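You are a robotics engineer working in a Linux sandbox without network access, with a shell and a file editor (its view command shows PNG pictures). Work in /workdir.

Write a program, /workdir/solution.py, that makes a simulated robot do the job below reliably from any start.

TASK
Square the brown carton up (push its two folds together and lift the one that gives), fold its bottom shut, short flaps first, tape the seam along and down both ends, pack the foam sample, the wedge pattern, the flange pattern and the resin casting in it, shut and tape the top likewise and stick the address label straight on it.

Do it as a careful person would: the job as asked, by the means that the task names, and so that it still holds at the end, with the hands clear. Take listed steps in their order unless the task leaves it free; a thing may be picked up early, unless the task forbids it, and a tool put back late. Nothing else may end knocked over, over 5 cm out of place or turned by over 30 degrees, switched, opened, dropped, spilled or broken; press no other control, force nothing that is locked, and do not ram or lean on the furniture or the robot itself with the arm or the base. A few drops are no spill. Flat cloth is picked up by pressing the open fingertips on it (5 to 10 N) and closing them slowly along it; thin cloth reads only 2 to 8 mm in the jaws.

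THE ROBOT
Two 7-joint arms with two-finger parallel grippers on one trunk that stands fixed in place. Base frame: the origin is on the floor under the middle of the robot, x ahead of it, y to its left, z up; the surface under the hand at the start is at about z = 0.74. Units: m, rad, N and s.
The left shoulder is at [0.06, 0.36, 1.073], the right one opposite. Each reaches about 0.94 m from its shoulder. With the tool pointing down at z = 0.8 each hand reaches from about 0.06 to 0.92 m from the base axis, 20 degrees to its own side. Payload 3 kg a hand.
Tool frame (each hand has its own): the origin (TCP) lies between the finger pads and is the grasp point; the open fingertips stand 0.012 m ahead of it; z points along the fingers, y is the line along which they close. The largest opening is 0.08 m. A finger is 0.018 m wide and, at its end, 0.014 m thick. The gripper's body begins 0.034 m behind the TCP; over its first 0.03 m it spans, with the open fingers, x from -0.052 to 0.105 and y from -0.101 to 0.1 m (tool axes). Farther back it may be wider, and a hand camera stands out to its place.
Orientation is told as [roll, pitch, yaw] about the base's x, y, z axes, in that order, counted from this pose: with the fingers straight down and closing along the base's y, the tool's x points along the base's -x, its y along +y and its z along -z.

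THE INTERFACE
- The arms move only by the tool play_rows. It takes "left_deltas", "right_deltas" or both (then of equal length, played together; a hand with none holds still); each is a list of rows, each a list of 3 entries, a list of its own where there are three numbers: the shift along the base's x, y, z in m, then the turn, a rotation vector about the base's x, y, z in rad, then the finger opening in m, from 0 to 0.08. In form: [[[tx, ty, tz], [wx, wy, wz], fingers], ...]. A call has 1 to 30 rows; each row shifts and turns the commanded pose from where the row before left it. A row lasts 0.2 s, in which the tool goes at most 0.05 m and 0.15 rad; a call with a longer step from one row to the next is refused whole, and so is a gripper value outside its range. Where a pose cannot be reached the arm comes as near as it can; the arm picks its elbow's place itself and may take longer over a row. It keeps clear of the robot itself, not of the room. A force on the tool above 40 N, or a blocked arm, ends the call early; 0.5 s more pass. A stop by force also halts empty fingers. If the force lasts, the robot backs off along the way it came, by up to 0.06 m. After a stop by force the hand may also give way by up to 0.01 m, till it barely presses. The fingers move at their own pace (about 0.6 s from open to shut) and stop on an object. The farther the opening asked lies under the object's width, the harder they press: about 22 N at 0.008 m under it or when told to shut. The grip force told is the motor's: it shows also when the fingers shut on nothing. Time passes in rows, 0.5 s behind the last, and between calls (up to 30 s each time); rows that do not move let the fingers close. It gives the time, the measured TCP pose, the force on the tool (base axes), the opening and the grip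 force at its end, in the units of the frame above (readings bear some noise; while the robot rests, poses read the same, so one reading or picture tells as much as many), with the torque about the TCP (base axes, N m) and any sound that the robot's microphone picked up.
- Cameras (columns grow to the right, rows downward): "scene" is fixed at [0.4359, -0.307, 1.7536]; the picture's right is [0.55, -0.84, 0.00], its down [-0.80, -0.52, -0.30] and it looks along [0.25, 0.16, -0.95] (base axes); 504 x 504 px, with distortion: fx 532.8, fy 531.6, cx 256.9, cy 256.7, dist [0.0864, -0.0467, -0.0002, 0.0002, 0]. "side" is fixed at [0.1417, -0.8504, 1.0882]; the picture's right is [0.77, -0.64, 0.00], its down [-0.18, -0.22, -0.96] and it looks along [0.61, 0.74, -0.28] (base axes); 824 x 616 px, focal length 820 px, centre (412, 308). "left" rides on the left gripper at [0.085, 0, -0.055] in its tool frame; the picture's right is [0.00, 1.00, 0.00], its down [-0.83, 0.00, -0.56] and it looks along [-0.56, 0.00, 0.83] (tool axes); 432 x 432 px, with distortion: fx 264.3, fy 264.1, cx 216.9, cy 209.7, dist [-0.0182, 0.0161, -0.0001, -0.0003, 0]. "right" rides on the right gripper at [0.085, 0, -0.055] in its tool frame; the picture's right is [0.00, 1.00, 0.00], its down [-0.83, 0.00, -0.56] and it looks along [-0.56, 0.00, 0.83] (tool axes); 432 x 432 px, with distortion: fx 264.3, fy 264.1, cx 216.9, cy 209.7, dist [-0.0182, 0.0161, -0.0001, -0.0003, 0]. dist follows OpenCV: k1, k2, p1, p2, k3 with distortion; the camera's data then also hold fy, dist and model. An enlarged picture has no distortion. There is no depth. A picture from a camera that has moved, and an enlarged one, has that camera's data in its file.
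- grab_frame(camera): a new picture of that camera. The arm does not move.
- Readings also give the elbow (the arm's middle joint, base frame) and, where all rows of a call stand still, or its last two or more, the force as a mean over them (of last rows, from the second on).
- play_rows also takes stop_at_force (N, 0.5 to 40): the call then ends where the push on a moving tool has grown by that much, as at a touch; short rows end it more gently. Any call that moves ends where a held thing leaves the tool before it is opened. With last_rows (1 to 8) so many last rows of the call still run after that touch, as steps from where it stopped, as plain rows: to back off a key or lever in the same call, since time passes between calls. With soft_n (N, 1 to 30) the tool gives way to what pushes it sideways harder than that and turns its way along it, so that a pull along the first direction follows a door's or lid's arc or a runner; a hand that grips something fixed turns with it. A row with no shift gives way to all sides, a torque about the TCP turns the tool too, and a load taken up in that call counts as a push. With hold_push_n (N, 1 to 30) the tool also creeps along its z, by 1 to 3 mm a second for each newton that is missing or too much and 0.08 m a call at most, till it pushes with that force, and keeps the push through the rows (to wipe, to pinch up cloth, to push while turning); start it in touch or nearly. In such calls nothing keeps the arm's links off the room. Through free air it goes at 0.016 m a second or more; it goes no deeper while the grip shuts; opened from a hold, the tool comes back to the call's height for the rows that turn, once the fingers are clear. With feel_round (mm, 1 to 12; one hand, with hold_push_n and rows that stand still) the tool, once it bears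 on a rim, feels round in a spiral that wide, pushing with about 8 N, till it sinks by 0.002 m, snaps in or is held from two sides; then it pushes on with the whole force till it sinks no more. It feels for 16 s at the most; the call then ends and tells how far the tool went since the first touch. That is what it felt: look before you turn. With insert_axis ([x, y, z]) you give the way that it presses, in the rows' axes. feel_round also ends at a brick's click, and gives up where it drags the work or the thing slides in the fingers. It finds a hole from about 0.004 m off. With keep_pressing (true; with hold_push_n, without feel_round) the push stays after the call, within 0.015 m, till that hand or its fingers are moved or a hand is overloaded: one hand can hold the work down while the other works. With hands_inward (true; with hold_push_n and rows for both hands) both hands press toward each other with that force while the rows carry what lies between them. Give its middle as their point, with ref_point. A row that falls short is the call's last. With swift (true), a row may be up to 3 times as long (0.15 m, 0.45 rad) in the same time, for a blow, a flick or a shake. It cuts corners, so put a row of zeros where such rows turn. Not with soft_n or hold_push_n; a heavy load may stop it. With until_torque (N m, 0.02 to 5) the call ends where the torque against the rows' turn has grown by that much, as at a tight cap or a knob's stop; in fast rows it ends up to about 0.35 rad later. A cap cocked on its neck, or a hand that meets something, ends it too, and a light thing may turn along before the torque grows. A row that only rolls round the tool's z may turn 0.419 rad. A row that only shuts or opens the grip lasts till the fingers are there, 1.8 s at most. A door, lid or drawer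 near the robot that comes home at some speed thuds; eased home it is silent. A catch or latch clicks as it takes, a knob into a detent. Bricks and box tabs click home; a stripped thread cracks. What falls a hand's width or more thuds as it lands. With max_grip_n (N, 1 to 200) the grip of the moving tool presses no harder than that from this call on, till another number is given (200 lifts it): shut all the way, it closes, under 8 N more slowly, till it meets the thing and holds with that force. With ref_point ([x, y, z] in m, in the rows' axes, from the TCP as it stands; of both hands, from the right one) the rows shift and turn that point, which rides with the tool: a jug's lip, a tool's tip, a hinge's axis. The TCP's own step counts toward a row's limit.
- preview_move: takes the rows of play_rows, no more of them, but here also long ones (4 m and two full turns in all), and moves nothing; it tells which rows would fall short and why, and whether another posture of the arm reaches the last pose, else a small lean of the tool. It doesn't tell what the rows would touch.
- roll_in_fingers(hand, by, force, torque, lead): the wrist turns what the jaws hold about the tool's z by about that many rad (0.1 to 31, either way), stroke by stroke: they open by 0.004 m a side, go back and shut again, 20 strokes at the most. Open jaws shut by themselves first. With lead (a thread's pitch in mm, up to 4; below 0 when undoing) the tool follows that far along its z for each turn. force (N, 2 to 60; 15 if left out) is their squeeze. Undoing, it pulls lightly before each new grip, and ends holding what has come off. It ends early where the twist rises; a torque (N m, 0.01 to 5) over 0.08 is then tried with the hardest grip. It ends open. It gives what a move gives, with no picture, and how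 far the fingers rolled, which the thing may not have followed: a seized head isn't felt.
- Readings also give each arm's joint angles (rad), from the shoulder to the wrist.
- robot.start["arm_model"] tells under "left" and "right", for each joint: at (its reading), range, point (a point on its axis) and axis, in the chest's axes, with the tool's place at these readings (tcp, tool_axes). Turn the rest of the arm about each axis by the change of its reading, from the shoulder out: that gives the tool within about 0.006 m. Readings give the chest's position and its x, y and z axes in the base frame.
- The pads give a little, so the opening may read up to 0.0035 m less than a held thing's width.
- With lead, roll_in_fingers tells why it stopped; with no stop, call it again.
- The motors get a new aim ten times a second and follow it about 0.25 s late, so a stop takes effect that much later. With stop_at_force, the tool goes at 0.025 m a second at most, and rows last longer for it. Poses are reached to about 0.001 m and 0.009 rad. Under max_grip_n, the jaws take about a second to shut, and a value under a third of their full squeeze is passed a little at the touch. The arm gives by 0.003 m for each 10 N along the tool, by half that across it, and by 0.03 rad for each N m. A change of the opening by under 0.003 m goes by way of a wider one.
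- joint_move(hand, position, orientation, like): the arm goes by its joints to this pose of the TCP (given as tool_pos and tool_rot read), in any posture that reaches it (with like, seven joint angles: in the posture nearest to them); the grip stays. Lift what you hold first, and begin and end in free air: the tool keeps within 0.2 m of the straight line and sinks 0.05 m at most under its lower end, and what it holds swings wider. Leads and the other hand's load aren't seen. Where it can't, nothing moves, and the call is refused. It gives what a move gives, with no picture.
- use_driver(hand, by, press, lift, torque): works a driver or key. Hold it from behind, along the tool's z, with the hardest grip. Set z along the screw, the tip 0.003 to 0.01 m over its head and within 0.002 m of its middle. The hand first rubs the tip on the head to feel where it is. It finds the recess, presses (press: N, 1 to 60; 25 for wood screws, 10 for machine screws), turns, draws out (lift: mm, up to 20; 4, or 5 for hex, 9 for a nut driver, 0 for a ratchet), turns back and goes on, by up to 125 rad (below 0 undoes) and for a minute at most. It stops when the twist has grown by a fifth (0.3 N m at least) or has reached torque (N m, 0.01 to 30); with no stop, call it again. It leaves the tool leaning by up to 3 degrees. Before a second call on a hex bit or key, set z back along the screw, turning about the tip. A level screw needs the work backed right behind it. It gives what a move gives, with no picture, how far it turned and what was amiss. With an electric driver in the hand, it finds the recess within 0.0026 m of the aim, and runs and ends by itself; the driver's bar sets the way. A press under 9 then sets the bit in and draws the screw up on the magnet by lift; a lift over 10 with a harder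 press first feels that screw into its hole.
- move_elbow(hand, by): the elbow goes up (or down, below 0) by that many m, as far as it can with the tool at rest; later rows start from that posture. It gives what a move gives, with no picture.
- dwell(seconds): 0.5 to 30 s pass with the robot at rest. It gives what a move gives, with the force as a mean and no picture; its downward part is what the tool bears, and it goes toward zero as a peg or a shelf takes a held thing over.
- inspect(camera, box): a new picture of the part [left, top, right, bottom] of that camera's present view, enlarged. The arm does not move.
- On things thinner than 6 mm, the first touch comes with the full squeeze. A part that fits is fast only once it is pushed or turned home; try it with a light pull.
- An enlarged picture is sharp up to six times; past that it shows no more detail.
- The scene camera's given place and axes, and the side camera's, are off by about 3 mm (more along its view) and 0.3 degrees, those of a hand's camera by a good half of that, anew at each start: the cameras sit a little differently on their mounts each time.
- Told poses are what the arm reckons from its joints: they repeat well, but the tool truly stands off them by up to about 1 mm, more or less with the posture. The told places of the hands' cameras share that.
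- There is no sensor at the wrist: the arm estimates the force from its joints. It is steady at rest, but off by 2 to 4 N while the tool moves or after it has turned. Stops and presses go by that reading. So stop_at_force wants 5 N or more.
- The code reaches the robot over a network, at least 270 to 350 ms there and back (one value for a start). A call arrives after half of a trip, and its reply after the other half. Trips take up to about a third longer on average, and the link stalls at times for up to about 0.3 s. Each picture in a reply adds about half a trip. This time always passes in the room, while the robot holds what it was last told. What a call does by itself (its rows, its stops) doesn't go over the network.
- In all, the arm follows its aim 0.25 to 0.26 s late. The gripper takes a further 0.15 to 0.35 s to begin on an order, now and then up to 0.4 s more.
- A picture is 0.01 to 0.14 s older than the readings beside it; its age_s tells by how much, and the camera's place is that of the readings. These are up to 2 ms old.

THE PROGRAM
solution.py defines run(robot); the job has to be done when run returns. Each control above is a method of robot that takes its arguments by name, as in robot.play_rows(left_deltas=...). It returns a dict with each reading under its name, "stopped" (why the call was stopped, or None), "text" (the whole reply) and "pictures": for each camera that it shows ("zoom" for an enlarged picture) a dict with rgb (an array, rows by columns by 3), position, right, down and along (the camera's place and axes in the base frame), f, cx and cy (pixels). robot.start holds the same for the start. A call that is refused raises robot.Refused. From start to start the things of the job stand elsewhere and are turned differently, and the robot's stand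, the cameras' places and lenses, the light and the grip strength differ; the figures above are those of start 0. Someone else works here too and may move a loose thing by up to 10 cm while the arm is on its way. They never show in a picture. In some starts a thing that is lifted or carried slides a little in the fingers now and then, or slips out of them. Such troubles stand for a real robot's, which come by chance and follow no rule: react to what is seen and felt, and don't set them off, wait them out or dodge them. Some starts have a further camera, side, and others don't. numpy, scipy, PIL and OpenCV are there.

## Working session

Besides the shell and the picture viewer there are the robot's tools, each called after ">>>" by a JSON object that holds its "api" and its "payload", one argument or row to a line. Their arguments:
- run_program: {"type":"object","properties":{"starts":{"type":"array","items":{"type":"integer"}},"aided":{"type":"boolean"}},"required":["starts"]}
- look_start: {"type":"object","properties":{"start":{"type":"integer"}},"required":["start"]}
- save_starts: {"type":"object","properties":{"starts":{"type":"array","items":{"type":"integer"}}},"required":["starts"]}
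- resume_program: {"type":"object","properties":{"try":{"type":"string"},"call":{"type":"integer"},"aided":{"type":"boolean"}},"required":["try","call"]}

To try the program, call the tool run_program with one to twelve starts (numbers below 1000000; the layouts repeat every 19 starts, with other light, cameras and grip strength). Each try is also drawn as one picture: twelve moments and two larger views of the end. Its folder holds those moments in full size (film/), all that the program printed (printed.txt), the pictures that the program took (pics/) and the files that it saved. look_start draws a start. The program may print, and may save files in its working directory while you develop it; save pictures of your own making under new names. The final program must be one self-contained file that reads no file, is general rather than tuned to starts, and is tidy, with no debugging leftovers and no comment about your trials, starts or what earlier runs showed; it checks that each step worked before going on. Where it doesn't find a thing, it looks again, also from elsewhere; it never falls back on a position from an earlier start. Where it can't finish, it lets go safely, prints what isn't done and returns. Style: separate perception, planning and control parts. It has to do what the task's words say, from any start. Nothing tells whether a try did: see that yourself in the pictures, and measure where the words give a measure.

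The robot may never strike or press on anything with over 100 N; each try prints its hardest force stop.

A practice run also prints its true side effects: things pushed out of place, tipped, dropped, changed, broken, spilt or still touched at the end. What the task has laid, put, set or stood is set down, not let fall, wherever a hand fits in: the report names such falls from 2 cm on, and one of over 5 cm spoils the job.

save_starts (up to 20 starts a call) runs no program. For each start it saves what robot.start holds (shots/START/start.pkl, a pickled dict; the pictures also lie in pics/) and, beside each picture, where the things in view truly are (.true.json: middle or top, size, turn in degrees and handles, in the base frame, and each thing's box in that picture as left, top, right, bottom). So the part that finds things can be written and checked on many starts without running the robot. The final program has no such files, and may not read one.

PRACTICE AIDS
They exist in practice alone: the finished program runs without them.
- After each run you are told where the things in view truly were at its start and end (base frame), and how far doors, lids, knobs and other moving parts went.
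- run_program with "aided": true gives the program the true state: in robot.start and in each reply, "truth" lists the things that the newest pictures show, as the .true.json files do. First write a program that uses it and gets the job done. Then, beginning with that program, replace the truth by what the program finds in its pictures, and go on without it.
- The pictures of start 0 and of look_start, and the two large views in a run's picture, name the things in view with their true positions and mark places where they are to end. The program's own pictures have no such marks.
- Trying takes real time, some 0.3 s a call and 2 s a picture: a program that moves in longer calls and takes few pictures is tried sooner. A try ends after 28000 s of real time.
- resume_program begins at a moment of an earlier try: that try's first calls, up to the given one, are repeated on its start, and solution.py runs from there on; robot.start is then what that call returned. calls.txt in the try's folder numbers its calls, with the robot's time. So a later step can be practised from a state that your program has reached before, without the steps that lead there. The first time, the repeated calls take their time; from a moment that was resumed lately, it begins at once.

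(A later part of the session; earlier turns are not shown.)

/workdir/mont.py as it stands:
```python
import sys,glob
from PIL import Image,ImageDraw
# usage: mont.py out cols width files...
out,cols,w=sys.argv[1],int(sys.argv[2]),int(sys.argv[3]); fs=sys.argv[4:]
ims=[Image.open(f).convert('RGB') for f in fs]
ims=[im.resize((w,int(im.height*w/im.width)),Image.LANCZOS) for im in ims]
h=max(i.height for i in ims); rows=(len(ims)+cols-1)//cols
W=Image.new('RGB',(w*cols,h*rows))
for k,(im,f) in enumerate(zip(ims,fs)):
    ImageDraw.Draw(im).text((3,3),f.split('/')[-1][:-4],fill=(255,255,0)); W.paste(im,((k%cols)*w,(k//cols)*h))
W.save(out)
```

View /workdir/v/m.png

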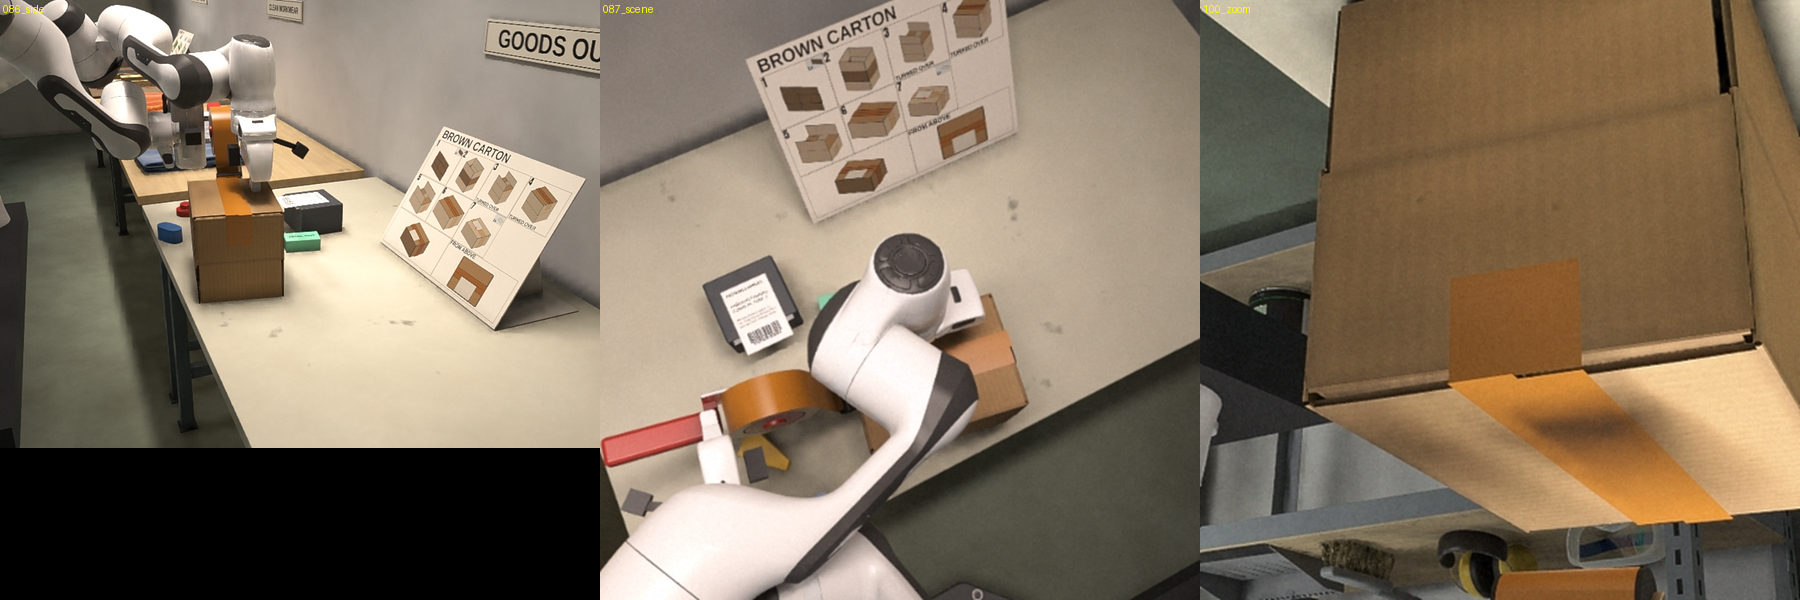

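```bash
cd /workdir; cat mk.sh show.sh; wc -l dev/*.py
```

```text
#!/bin/bash
cat dev/base.py "$@" > solution.py && python3 -m py_compile solution.py
#!/bin/bash
# show.sh nruns pattern cols width
cd /workdir; date +%T; ds=$(ls -d runs/* | tail -${1:-1}); for d in $ds; do echo $d; [ -f $d/log.txt ] && cut -c1-200 $d/log.txt; done
python3 mont.py v/m.png ${3:-4} ${4:-400} $(for x in $ds; do ls $x/pics/*.png | grep -v 000_ | tail -n +${5:-1} | grep -E "${2:-side}"; done)
  187 dev/base.py
   22 dev/e1.py
   49 dev/e2.py
   46 dev/e3.py
    6 dev/e4.py
    3 dev/e5.py
   17 dev/e6.py
   51 dev/lib1.py
   44 dev/lib2.py
   18 dev/lib3.py
   45 dev/tools.py
  488 total
```

```bash
cd /workdir; cat dev/base.py
```

```text
import numpy as np, time, json
from scipy.spatial.transform import Rotation as Rot, Slerp
np.set_printoptions(precision=4,suppress=True,linewidth=160)
DOWN=np.diag([-1.,1,-1])
def V(*a): return np.array(a,float)
def unit(v): v=np.asarray(v,float); return v/np.linalg.norm(v)
def rv(v): return Rot.from_rotvec(v).as_matrix()
def rz(a): return rv([0,0,a])
def ry(a): return rv([0,a,0])
def rx(a): return rv([a,0,0])
def logm(R): return Rot.from_matrix(R).as_rotvec()
rad=np.radians; deg=np.degrees
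def frame(z,y=None,x=None):
    z=unit(z)
    if y is not None:
        y=unit(y-z*np.dot(y,z)); x=np.cross(y,z)
    else:
        x=unit(x-z*np.dot(x,z)); y=np.cross(z,x)
    return np.column_stack([x,y,z])
def split(h,R):
    q=Rot.from_matrix(R@DOWN).as_quat(); mid=rad(-65 if h=='left' else 50)
    y=(2*np.arctan2(q[2],q[3])-mid+np.pi)%(2*np.pi)-np.pi+mid
    return y,logm(rz(-y)@R@DOWN)
def log_(*a):
    with open('log.txt','a') as f: f.write(' '.join(str(x) for x in a)+'\n')
class Abort(Exception): pass
class Bot:
    showq=False
    def __init__(s,robot):
        s.robot=robot; s.r=robot.start; s.cmd={}; s.grip={}; s.truth={}
        for h in('left','right'):
            s.sync(h); w=s.r[h+'_gripper_width']; s.grip[h]=0.0 if s.r[h+'_grip_force']>3 else min(0.08,max(0,w))
        s.take(s.r)
    def take(s,r):
        if 'left_tool_pos' in r: s.r=r
        for t in r.get('truth',[]) or []: s.truth[t['name']]=t
        s.last=r
        return r
    def pose(s,h):
        return np.array(s.r[h+'_tool_pos']), Rot.from_euler('xyz',s.r[h+'_tool_rot']).as_matrix()@DOWN
    def force(s,h): return np.array(s.r[h+'_ft_force'])
    def sync(s,h): s.cmd[h]=s.pose(h)
    def rows(s,h,way,step,turn):
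        p,R=s.cmd[h]; g=s.grip[h]; out=[]
        for w in way:
            p2=p if w[0] is None else np.array(w[0],float); R2=R if len(w)<2 or w[1] is None else w[1]
            if len(w)>2 and w[2] is not None: g=w[2]
            dv=logm(R2@R.T); n=max(1,int(np.ceil(max(np.linalg.norm(p2-p)/step,np.linalg.norm(dv)/turn)-1e-6)))
            if len(w)>3: n=max(n,w[3])
            if np.linalg.norm(dv)>1.2:
                (y1,s1),(y2,s2)=split(h,R),split(h,R2); n=max(n,int(np.ceil((abs(y2-y1)+np.linalg.norm(s2-s1)*0.7)/turn)))
                Rs=[rz(y1+(y2-y1)*k)@rv(s1+(s2-s1)*k)@DOWN for k in np.linspace(0,1,n+1)]
                out+=[[((p2-p)/n).tolist(),logm(B@A.T).tolist(),float(g)] for A,B in zip(Rs,Rs[1:])]; p,R=p2,R2; continue
            out+=[[((p2-p)/n).tolist(),(dv/n).tolist(),float(g)]]*n; p,R=p2,R2
        return out,(p,R),g
    def go(s,left=None,right=None,step=0.04,turn=0.14,log='',soft=False,**kw):
        rows={};end={}
        for h,w in(('left',left),('right',right)):
            if w is not None: rows[h],end[h],s.grip[h]=s.rows(h,w,step,turn)
        n=max(map(len,rows.values()))
        for h in rows: rows[h]=rows[h]+[[[0,0,0],[0,0,0],s.grip[h]]]*(n-len(rows[h]))
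        for i in range(0,n,30):
            r=s.take(s.robot.play_rows(**{h+'_deltas':rows[h][i:i+30] for h in rows},**kw))
            short='approached as far' in r['text'] or 'short by' in r['text']
            if r['stopped'] or short: break
        s.short=short
        for h in rows:
            s.cmd[h]=end[h]; p,R=s.pose(h); e=p-end[h][0]; ea=np.linalg.norm(logm(R@end[h][1].T))
            f=lambda v,k=1,d=0:','.join(f'{x*k:.{d}f}' for x in v)
            log_(f"[{r['time']:.0f}] {log} {h[0]} p{f(p,1000)} e{f(e,1000,1)} a{ea*1000:.0f} F{f(s.force(h))} M{f(r[h+'_moment'],1,1)} w{r[h+'_gripper_width']*1000:.1f}", ('q'+f(r[h+'_joint angles'],1,1) if s.showq else ''),'STOP '+r['stopped'][:70] if r['stopped'] else '')
            if r['stopped'] or short or kw.get('hold_push_n') or kw.get('soft_n'): s.sync(h)
        for l in r['text'].split('\n'):
            if not l.startswith(('time','left_','right_','chest','left joints','right joints','stopped','stops so')): log_('   >',l)
        if (short or r['stopped']) and not soft and not kw.get('stop_at_force'): s.state('abort'); raise Abort()
        return r
    def go2(s,way,step=0.04,turn=0.14,**kw):
        """way: list of (left,right) waypoints, played in step with each other"""
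        L=[];R=[];cur=dict(s.cmd)
        for w in way:
            n=w[2] if len(w)>2 else 1; full=[]
            for h,x in zip(('left','right'),w):
                x=tuple(x or ())+(None,)*3; p=cur[h][0] if x[0] is None else x[0]; Rm=cur[h][1] if x[1] is None else x[1]
                n=max(n,int(np.ceil(max(np.linalg.norm(p-cur[h][0])/step,np.linalg.norm(logm(Rm@cur[h][1].T))/turn)-1e-6)))
                n=max(n,int(np.ceil(1.3*np.linalg.norm(logm(Rm@cur[h][1].T))/turn)) if np.linalg.norm(logm(Rm@cur[h][1].T))>1.2 else 0)
                cur[h]=(p,Rm); full.append((p,Rm,x[2]))
            L.append(full[0]+(n,)); R.append(full[1]+(n,))
        return s.go(left=L,right=R,step=step,turn=turn,**kw)
    def mv(s,h,p=None,R=None,g=None,n=1,**kw): return s.go(**{h:[(p,R,g,n)]},**kw)
    def pic(s,cam): return s.take(s.robot.grab_frame(camera=cam))['pictures'][cam]
    def zoom(s,cam,box): return s.take(s.robot.inspect(camera=cam,box=[int(b) for b in box]))['pictures']['zoom']
    def state(s,tag=''):
        o=[];fl={}
        for t in s.last.get('truth',[]):
            n=t['name'].replace('brown carton','C')
            if 'now' in t: fl[''.join(w[0] for w in n.split()[1:3])]=f"{t['now']:.1f}".replace('.0','')
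            elif n in('C','red tape gun') or 'tape' in n or (n=='address label' and 'L' in tag): o.append(f"{n[-3:]}:{t['centre']} y{t['yaw']:.0f} t{t['tilt']}")
        log_('   T',tag,' '.join(o),' '.join(f'{k}={fl[k]}' for k in sorted(fl,key=lambda k:k[::-1])))
CAMP=V(0.085,0,-0.055); CAMZ=unit(V(-0.56,0,0.83))
def look_pose(target,az,el,dist):
    """tool pose whose camera looks at target along azimuth az, elevation el (down)"""
    d=V(np.cos(az)*np.cos(el),np.sin(az)*np.cos(el),-np.sin(el))
    tilt=np.arcsin(0.5593)
    R=rz(az)@ry(-(np.pi/2-el-tilt))@DOWN
    return np.array(target)-d*dist-R@CAMP,R
def project(c,P):
    d=np.atleast_2d(P)-c['position']; x=d@c['right']/(d@c['along']); y=d@c['down']/(d@c['along'])
    if 'dist' in c:
        k1,k2,p1,p2,k3=c['dist']; r2=x*x+y*y; f=1+k1*r2+k2*r2*r2+k3*r2**3
        x,y=x*f+2*p1*x*y+p2*(r2+2*x*x), y*f+p1*(r2+2*y*y)+2*p2*x*y
    return np.stack([c['cx']+c['f']*x,c['cy']+c.get('fy',c['f'])*y],-1)
def rays(c,uv):
    uv=np.atleast_2d(uv).astype(float); xd=(uv[:,0]-c['cx'])/c['f']; yd=(uv[:,1]-c['cy'])/c.get('fy',c['f']); x,y=xd,yd
    if 'dist' in c:
        k1,k2,p1,p2,k3=c['dist']
        for _ in range(8):
            r2=x*x+y*y; f=1+k1*r2+k2*r2*r2+k3*r2**3
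            x,y=(xd-2*p1*x*y-p2*(r2+2*x*x))/f,(yd-p1*(r2+2*y*y)-2*p2*x*y)/f
    return np.outer(x,c['right'])+np.outer(y,c['down'])+np.array(c['along'])
def on_z(c,uv,z):
    d=rays(c,uv); return np.array(c['position'])+d*((z-c['position'][2])/d[:,2])[:,None]
def _rod(a,t):
    K=np.array([[0,-a[2],a[1]],[a[2],0,-a[0]],[-a[1],a[0],0]]); return np.eye(3)+np.sin(t)*K+(1-np.cos(t))*K@K
class Kin:
    def __init__(s,m):
        s.at=np.array(m['at']); s.lo,s.hi=np.array(m['range']).T; s.pt=np.array(m['point'])+[0,0,1.0731]
        s.ax=np.array([unit(a) for a in m['axis']]); s.tcp=np.array(m['tcp'])+[0,0,1.0731]; s.R0=np.array(m['tool_axes']).T
    def fk(s,q):
        R=np.eye(3); t=np.zeros(3); P=[];A=[]
        for i in range(7):
            P.append(R@s.pt[i]+t); A.append(R@s.ax[i]); Ri=_rod(s.ax[i],q[i]-s.at[i])
            t=t+R@(s.pt[i]-Ri@s.pt[i]); R=R@Ri
        return R@s.tcp+t,R@s.R0,np.array(P),np.array(A)
    def ik(s,p,R,q,it=60,pull=0.05):
        q=np.array(q,float); mid=(s.lo+s.hi)/2; half=(s.hi-s.lo)/2
        for k in range(it):
            p0,R0,P,A=s.fk(q); e=np.r_[p-p0,0.3*logm(R@R0.T)]
            if np.linalg.norm(e)<2e-4 and k>2: break
            J=np.vstack([np.cross(A,p0-P).T,0.3*A.T]); x=(q-mid)/half
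            Wi=np.ones(7)
            for _ in range(3):
                Jp=(J*Wi).T@np.linalg.inv((J*Wi)@J.T+4e-4*np.eye(6)); dq=Jp@e-(np.eye(7)-Jp@J)@(Wi*pull*x**5)
                bad=((q+dq>s.hi)|(q+dq<s.lo))&(Wi>0)
                if not bad.any(): break
                Wi[bad]=0
            q=np.clip(q+dq*min(1,0.25/np.abs(dq).max()),s.lo,s.hi)
        p0,R0,P,A=s.fk(q)
        return q,np.linalg.norm(p-p0),np.linalg.norm(logm(R@R0.T))
    def path(s,q,way,n=12):
        p,R=s.fk(q)[:2]; out=[]
        for p2,R2 in way:
            dv=logm(R2@R.T); worst=0
            for k in range(1,n+1):
                q,e,a=s.ik(p+(p2-p)*k/n,rv(dv*k/n)@R,q,it=20); worst=max(worst,e+0.3*a)
            out.append((q,worst)); p,R=p2,R2
        return out
def zoom_at(b,cam,P,half):
    c=b.robot.start['pictures'].get(cam) if cam in('side','scene') else None
    if c is None: c=CAMS[cam]
    u,v=project(c,P)[0]; d=(P-c['position'])@c['along']; r=half*c['f']/d; h,w=c['rgb'].shape[:2]
    r=min(r,w/2); rv_=r*h/w; u=np.clip(u,r,w-r); v=np.clip(v,rv_,h-rv_)
    return b.zoom(cam,[u-r,v-rv_,u+r,v+rv_])
CAMS={}

Z=V(0,0,1)
import os
def start_no():
    import re
    m=re.search(r'start(\d+)',os.getcwd()); return int(m.group(1)) if m else -1
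def box_frame(b):
    """true centre and axes (a, w, up) of the squared carton"""
    T=b.truth; F=V(*T['brown carton']['centre']); I=V(*T['brown carton inside']['top'])
    ax=[t['axis'] for t in b.last['truth'] if t['name'].endswith('wall')] or [T['brown carton left wall']['axis']]
    up=-unit(V(*ax[0])); y=rad(T['brown carton']['yaw']); a=V(np.cos(y),np.sin(y),0); a=unit(a-up*(a@up)); w=np.cross(a,up)
    if w@(I-F)<0: a,w=-a,-w
    th=rad(T['brown carton left wall']['now'])
    return F+w*(0.00175+0.08*np.sin(th))+a*0.08*np.cos(th),a,w,up

def run(robot):
    t0=time.time(); b=Bot(robot)
    try: main(b,start_no())
    except Abort: pass
    log_('wall',time.time()-t0)
def side(b,P,half=0.25):
    if 'side' not in b.robot.start['pictures'] and 'side' not in CAMS:
        try: CAMS['side']=b.pic('side')
        except b.robot.Refused: return
    zoom_at(b,'side',P,half)
```

```bash
cd /workdir; cat dev/lib1.py dev/lib2.py dev/lib3.py
```

```text
TIP=V(-0.009,0,0.012)
def move_item(b,name,to):
    t=b.truth[name]; p=V(*t['centre']); y=(t['yaw']+90)%180-90 if 'flange' not in name else -30
    if y>45: y-=180
    R=rz(rad(y))@DOWN; p[2]=0.758; q=V(*to,0.759)
    b.go(left=[(p+Z*0.09,R,0.078),(p+Z*0.03,),(p,None,None,3),(p,None,0.0,1)])
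    b.go(left=[(p,None,None,2),(p+Z*0.08,),(q+Z*0.08,),(q+Z*0.02,),(q,None,None,3),(q,None,0.078,4),(q+Z*0.08,)])
def square(b,over=132,wait=0,dzr=0,dzl=0):
    C=b.truth['brown carton']; c=V(*C['centre'][:2],0.74); y=rad(C['yaw']); a=V(np.cos(y),np.sin(y),0); bb=np.cross(Z,a)
    def L(tl,sq):
        R=frame(-Z*np.cos(rad(tl))+a*np.sin(rad(tl)),x=-a)
        return c+a*(sq-0.11)+Z*(0.001+dzl+0.018*np.sin(rad(tl)))-R@TIP,R
    RR=frame(-Z*np.cos(rad(15))-a*np.sin(rad(15)),x=-bb); g=0.018
    def Rr(th,sq,dn=0):
        return c+a*(0.11+0.16*np.cos(rad(th))-sq)+Z*(0.0045+dzr+0.16*np.sin(rad(th))-dn)-RR@V(0,-g/2,0.012),RR
    pL,RL=L(5,-0.008); pR=Rr(2,-0.008)[0]
    b.go2([((pL+Z*0.1,RL,0.05),(pR+Z*0.1,RR,g)),((pL+Z*0.02,),(pR+Z*0.02,)),((pL,),(pR,),3)])
    b.go2([(L(5,0),Rr(2,0),2),(L(5,0.009),Rr(2,0.009),3)])
    sq=lambda t:np.interp(t,[10,30,70,90],[0.009,0.004,0.001,0.0])
    dn=lambda t:np.interp(t,[30,60,80,105,130],[0,0.002,0.004,0.004,0.002])
    sl=lambda t:np.interp(t,[10,30,50,70,90],[0.009,0.004,0.002,-0.002,-0.016])
    b.go2([(L(np.interp(t,[25,55],[5,25]),sl(t)),Rr(t,sq(t),dn(t))) for t in [3,4,6,8,11,14,17,20]+list(range(25,91,5))]); b.state('90')
    b.go(left=[(b.cmd['left'][0]-a*0.03+Z*0.01,),(b.cmd['left'][0]-a*0.12+Z*0.12,)]); b.state('left gone')
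    if b.truth['brown carton left wall']['now']<75: raise Abort()
    b.go(right=[Rr(t,0,dn(t)) for t in np.linspace(94,over,9)]); b.state(str(over))
    if wait: b.robot.dwell(seconds=wait)
    b.go(right=[Rr(t,0,dn(t)*(t>75)) for t in np.linspace(over,68,13)]+[(Rr(64,0)[0]+Z*0.008+a*0.004,None,None,3),(Rr(64,0)[0]+Z*0.03+a*0.03,None,None,3)]); b.state('free')
    if b.truth['brown carton left wall']['now']<50: raise Abort()
def drag(b,to,yaw):
    for k in range(4):
        C=b.truth['brown carton']; y=rad(C['yaw']); a=V(np.cos(y),np.sin(y),0); p=V(*C['centre'][:2],0.7525+0.012)+a*0.08
        dy=(yaw-y+np.pi)%(2*np.pi)-np.pi; q=V(*to,p[2])+V(np.cos(yaw),np.sin(yaw),0)*0.08
        if abs(dy)<0.04 and np.linalg.norm(q-p)<0.01: break
        dy=np.clip(dy,-0.3,0.3); R=rz((y+np.pi)%np.pi-np.pi/2)@DOWN; p=p+a*0.03; q=q+V(np.cos(yaw),np.sin(yaw),0)*0.03
        b.go(right=[(p+Z*0.06,R,0.08),(p+Z*0.004,None,None,3),(p-Z*0.002,None,None,3),(q-Z*0.002,rz(dy)@R,None,int(max(abs(dy)/0.08,np.linalg.norm(q-p)/0.012))+1),(None,None,None,1),(q+Z*0.04,)]); b.state('dragged')
def clamp_pose(c,a,s,roll,gap,be=50):
    R=rv(-a*roll)@frame(-Z*np.cos(rad(be))+s*a*np.sin(rad(be)),x=-s*a)
    return c-s*a*(0.1135+gap)-R@TIP,R
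def quarter(b,c,a,hx,hz,to=None,off=(0,0),r0=-45):
    """c centre; hx,hz half sizes along b and z now; pitch away from the robot"""
    bb=np.cross(Z,a); o=bb*off[0]+Z*off[1]; to=c if to is None else to
    P=lambda p,r,gap,g=None:[clamp_pose(p,a,s,rad(r),gap)+(g,) for s in(1,-1)]
    b.go2([P(c+o+Z*0.1,r0,0.06,0.05),P(c+o,r0,0.05),P(c+o,r0,0.025)+[2],P(c+o,r0,-0.004)+[7]],log='clamp'); b.state('clamped')
    way=[P(c+o+Z*0.015,r0,-0.004)+[2]]
    for k in np.linspace(0,1,13)[1:]:
        ph=k*np.pi/2; m=c*(1-k)+to*k; m[2]=0.74+hx*np.sin(ph)+hz*np.cos(ph)+0.015
        e=m+rv(-a*ph)@o; way.append(P(e,r0+90*k,-0.004))
    b.go2(way,log='turned'); b.state('turned')
    e=e-Z*0.0155
    b.go2([P(e,r0+90,-0.004)+[3]],log='down'); b.state('down')
    b.go2([P(e,r0+90,0.006)+[3],P(e+Z*0.02,r0+90,0.04)],log='free'); b.state('free')
def touch(R,g,hinge,inward,phi,r,press=0.0,along=0.0):
    """tool place at which the fingertips just touch the outside of a flap folded by phi"""
    phi=rad(phi); d=Z*np.cos(phi)+inward*np.sin(phi); m=-inward*np.cos(phi)+Z*np.sin(phi)
    C=np.array([[x,y,0] for x in(-0.009,0.009) for y in(-g/2-0.014,g/2+0.014)])@R.T
    return hinge+d*r+m*(0.0035-press-(C@m).min())-R@V(0,0,0.012)+np.cross(Z,inward)*along
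def stand(b):
    c,a,w,up=box_frame(b); a=a*np.sign(-a[1]); a=unit(a*V(1,1,0)); return c,a,np.cross(Z,a)
def tilted(inw,be): return frame(-Z*np.cos(rad(be))+inw*np.sin(rad(be)),x=-inw)
def short_flaps(b,c,a,w,over=130,back=60):
    H={s:c-s*a*0.11+Z*0.044-w*0.03 for s in(1,-1)}
    def S(phi,press=0.0025,up=0):
        be=rad(np.interp(phi,[90,130],[40,30])); r=np.interp(phi,[60,90,130],[0.052,0.045,0.036]); o=[]
        for s in(1,-1):
            R=frame(-Z*np.cos(be)+s*a*np.sin(be),x=-w); o.append((touch(R,0.0,H[s],s*a,phi,r,press)+Z*up,R,0.0))
        return o
    b.go2([S(0,-0.06,0.02),S(0,-0.006)]+[S(p) for p in range(0,91,9)]); b.state('90')
    b.go2([S(p) for p in np.linspace(97,over,6)]); b.state(str(over))
    b.go2([S(p,0) for p in np.linspace(over-10,back,7)]+[S(20,0,0.02),S(0,-0.03,0.08)]); b.state('free')
def stretch(h,p,R):
    S=V(0.06,0.36 if h=='left' else -0.36,1.073); z=R[:,2]; d=p-0.21*z-S; return np.linalg.norm(d-0.088*unit(d-z*(d@z)))
def long_flaps(b,c,a,w):
    pA=c+w*0.045+Z*(0.044+0.0035+0.012-0.013)
    for k in np.arange(0,0.3,0.03):
        RA=frame(-Z+a*k,x=w)
        if stretch('left',pA+Z*0.115,RA)<0.705: break
    def N(phi,press=0.002,up=0):
        R=tilted(w,58); return touch(R,0.04,c-w*0.08+Z*0.048,w,phi,np.interp(phi,[0,50,90],[0.062,0.052,0.044]),press)+Z*up,R,0.04
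    def F(phi,press=0.002,up=0):
        R=frame(-Z+a*0.05+w*np.interp(phi,[0,80],[lean,0.0]),x=w); return touch(R,0.0,c+w*0.08+Z*0.048,-w,phi,np.interp(phi,[0,50,90],[0.06,0.051,0.044]),press)+Z*up,R,0.0
    for lean in np.arange(0,0.5,0.03):
        if stretch('left',*F(0,-0.015,0.04)[:2])<0.708: break
    log_('lean',k,lean)
    b.go(left=[(pA+Z*0.14-a*0.05,RA,0.08),(pA+Z*0.11,),(pA+Z*0.05,None,None,3),(pA,None,None,5)],right=[(N(0,-0.06,0.04)[0]+a*0.12,N(0)[1],0.04),N(0,-0.04),N(0,-0.006)]); b.state('held')
    b.go(right=[N(p) for p in list(range(0,46,5))+list(range(52,91,7))]+[N(90,0.004)]); b.state('90')
    RB=tilted(w,58); pB=c-w*0.0835+Z*0.03-RB@TIP
    b.go(left=[(pA+Z*0.05,None,None,3),(pA+Z*0.115,),F(0,-0.015,0.04),F(0,-0.015),F(0,-0.004)])
    b.go(right=[N(p,0) for p in(88,76,64,52,40)]+[N(30,-0.015),(pB-w*0.015+Z*0.03,RB,0.05),(pB-w*0.01,),(pB,None,None,3)]); b.state('braced')
    b.go(left=[F(p) for p in list(range(0,46,5))+list(range(52,91,7))]+[F(90,0.003)]); b.state('shut')
    b.go(left=[F(p,0) for p in(88,76,64,52,40)]+[F(35,-0.015,0.06)],right=[(None,None,None,5),(pB-w*0.04,),(pB-w*0.04+a*0.15+Z*0.1,)]); b.state('free')
def shift(b,c,a,to,yaw,roll=20,dz=0.01):
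    a2=V(np.cos(yaw),np.sin(yaw),0); c=c+Z*dz; to=V(*to,c[2])
    P=lambda p,a,gap,g=None:[clamp_pose(p,a,s,rad(roll),gap)+(g,) for s in(1,-1)]
    b.go2([P(c,a,0.025,0.05),P(c,a,-0.004)+[7],P(c+Z*0.008,a,-0.004)+[2]]+[P((c*(1-k)+to*k)+Z*0.008,unit(a*(1-k)+a2*k),-0.004) for k in np.linspace(0,1,6)[1:]]+[P(to,a2,-0.004)+[3]],log='shift')
    b.go2([P(to,a2,0.006)+[3],P(to+Z*0.02,a2,0.04)]); b.state('free')
def gun_pose(roller,t,tilt,ug=0.058,slip=0):
    fwd=np.cross(t,Z); al=rad(40-tilt)
    u=-Z*np.cos(al)+fwd*np.sin(al); v=np.cross(-t,u)
    R=np.column_stack([-u,v,t])@ry(slip); return roller-u*(0.2355-ug)+v*0.034,R
def slip_of(b):
    G=b.truth['red tape gun']; R=b.pose('right')[1]; d=R.T@(V(*G['centre'])-V(*G['handles'][0]))
    s=np.arctan2(d[2],-d[0]); log_('slip',round(deg(s),1),d,R.T@(V(*G['handles'][0])-b.pose('right')[0])); return s
def take_gun(b,to,t):
    G=b.truth['red tape gun']; y=rad(G['yaw']); u=V(np.cos(y),np.sin(y),0); log_(G)
    H=V(*G['handles'][0])+u*0.058; R=rz(y)@DOWN
    b.go(right=[(H+Z*0.2,R,0.045),(H+Z*0.03,R),(H,R,None,3),(H,R,0.0,4)])
    way=gun_way(H,to,t); b.go(right=[(H+Z*0.03,None,None,4)]+way[:1],log='lift'); b.go(right=way[1:],log='up')
def gun_way(H,to,t):
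    M=V(0.58,-0.47,0.99); t=rz(rad(-14))@t; p,R=gun_pose(to,t,53); e=180+deg(np.arctan2(t[1],t[0]))
    return [(M,rz(rad(87))@DOWN,None,14)]+[(M*(1-s)+p*s,rz(rad(100+(e-100)*s*s))@ry(rad(90*s))@rz(rad(-13))@DOWN) for s in np.linspace(0,1,10)[1:]]
def hold_flaps(b,c,a,w,at=-0.08,be=50,press=0.006):
    R=tilted(a,be); p=c+a*at+Z*0.0515-R@V(0.009,0,0.012)
    b.go(left=[(p+Z*0.1-a*0.03,R,0.06),(p+Z*0.05,),(p,None,None,8),(p-Z*press,None,None,3)]); b.state('held')
```

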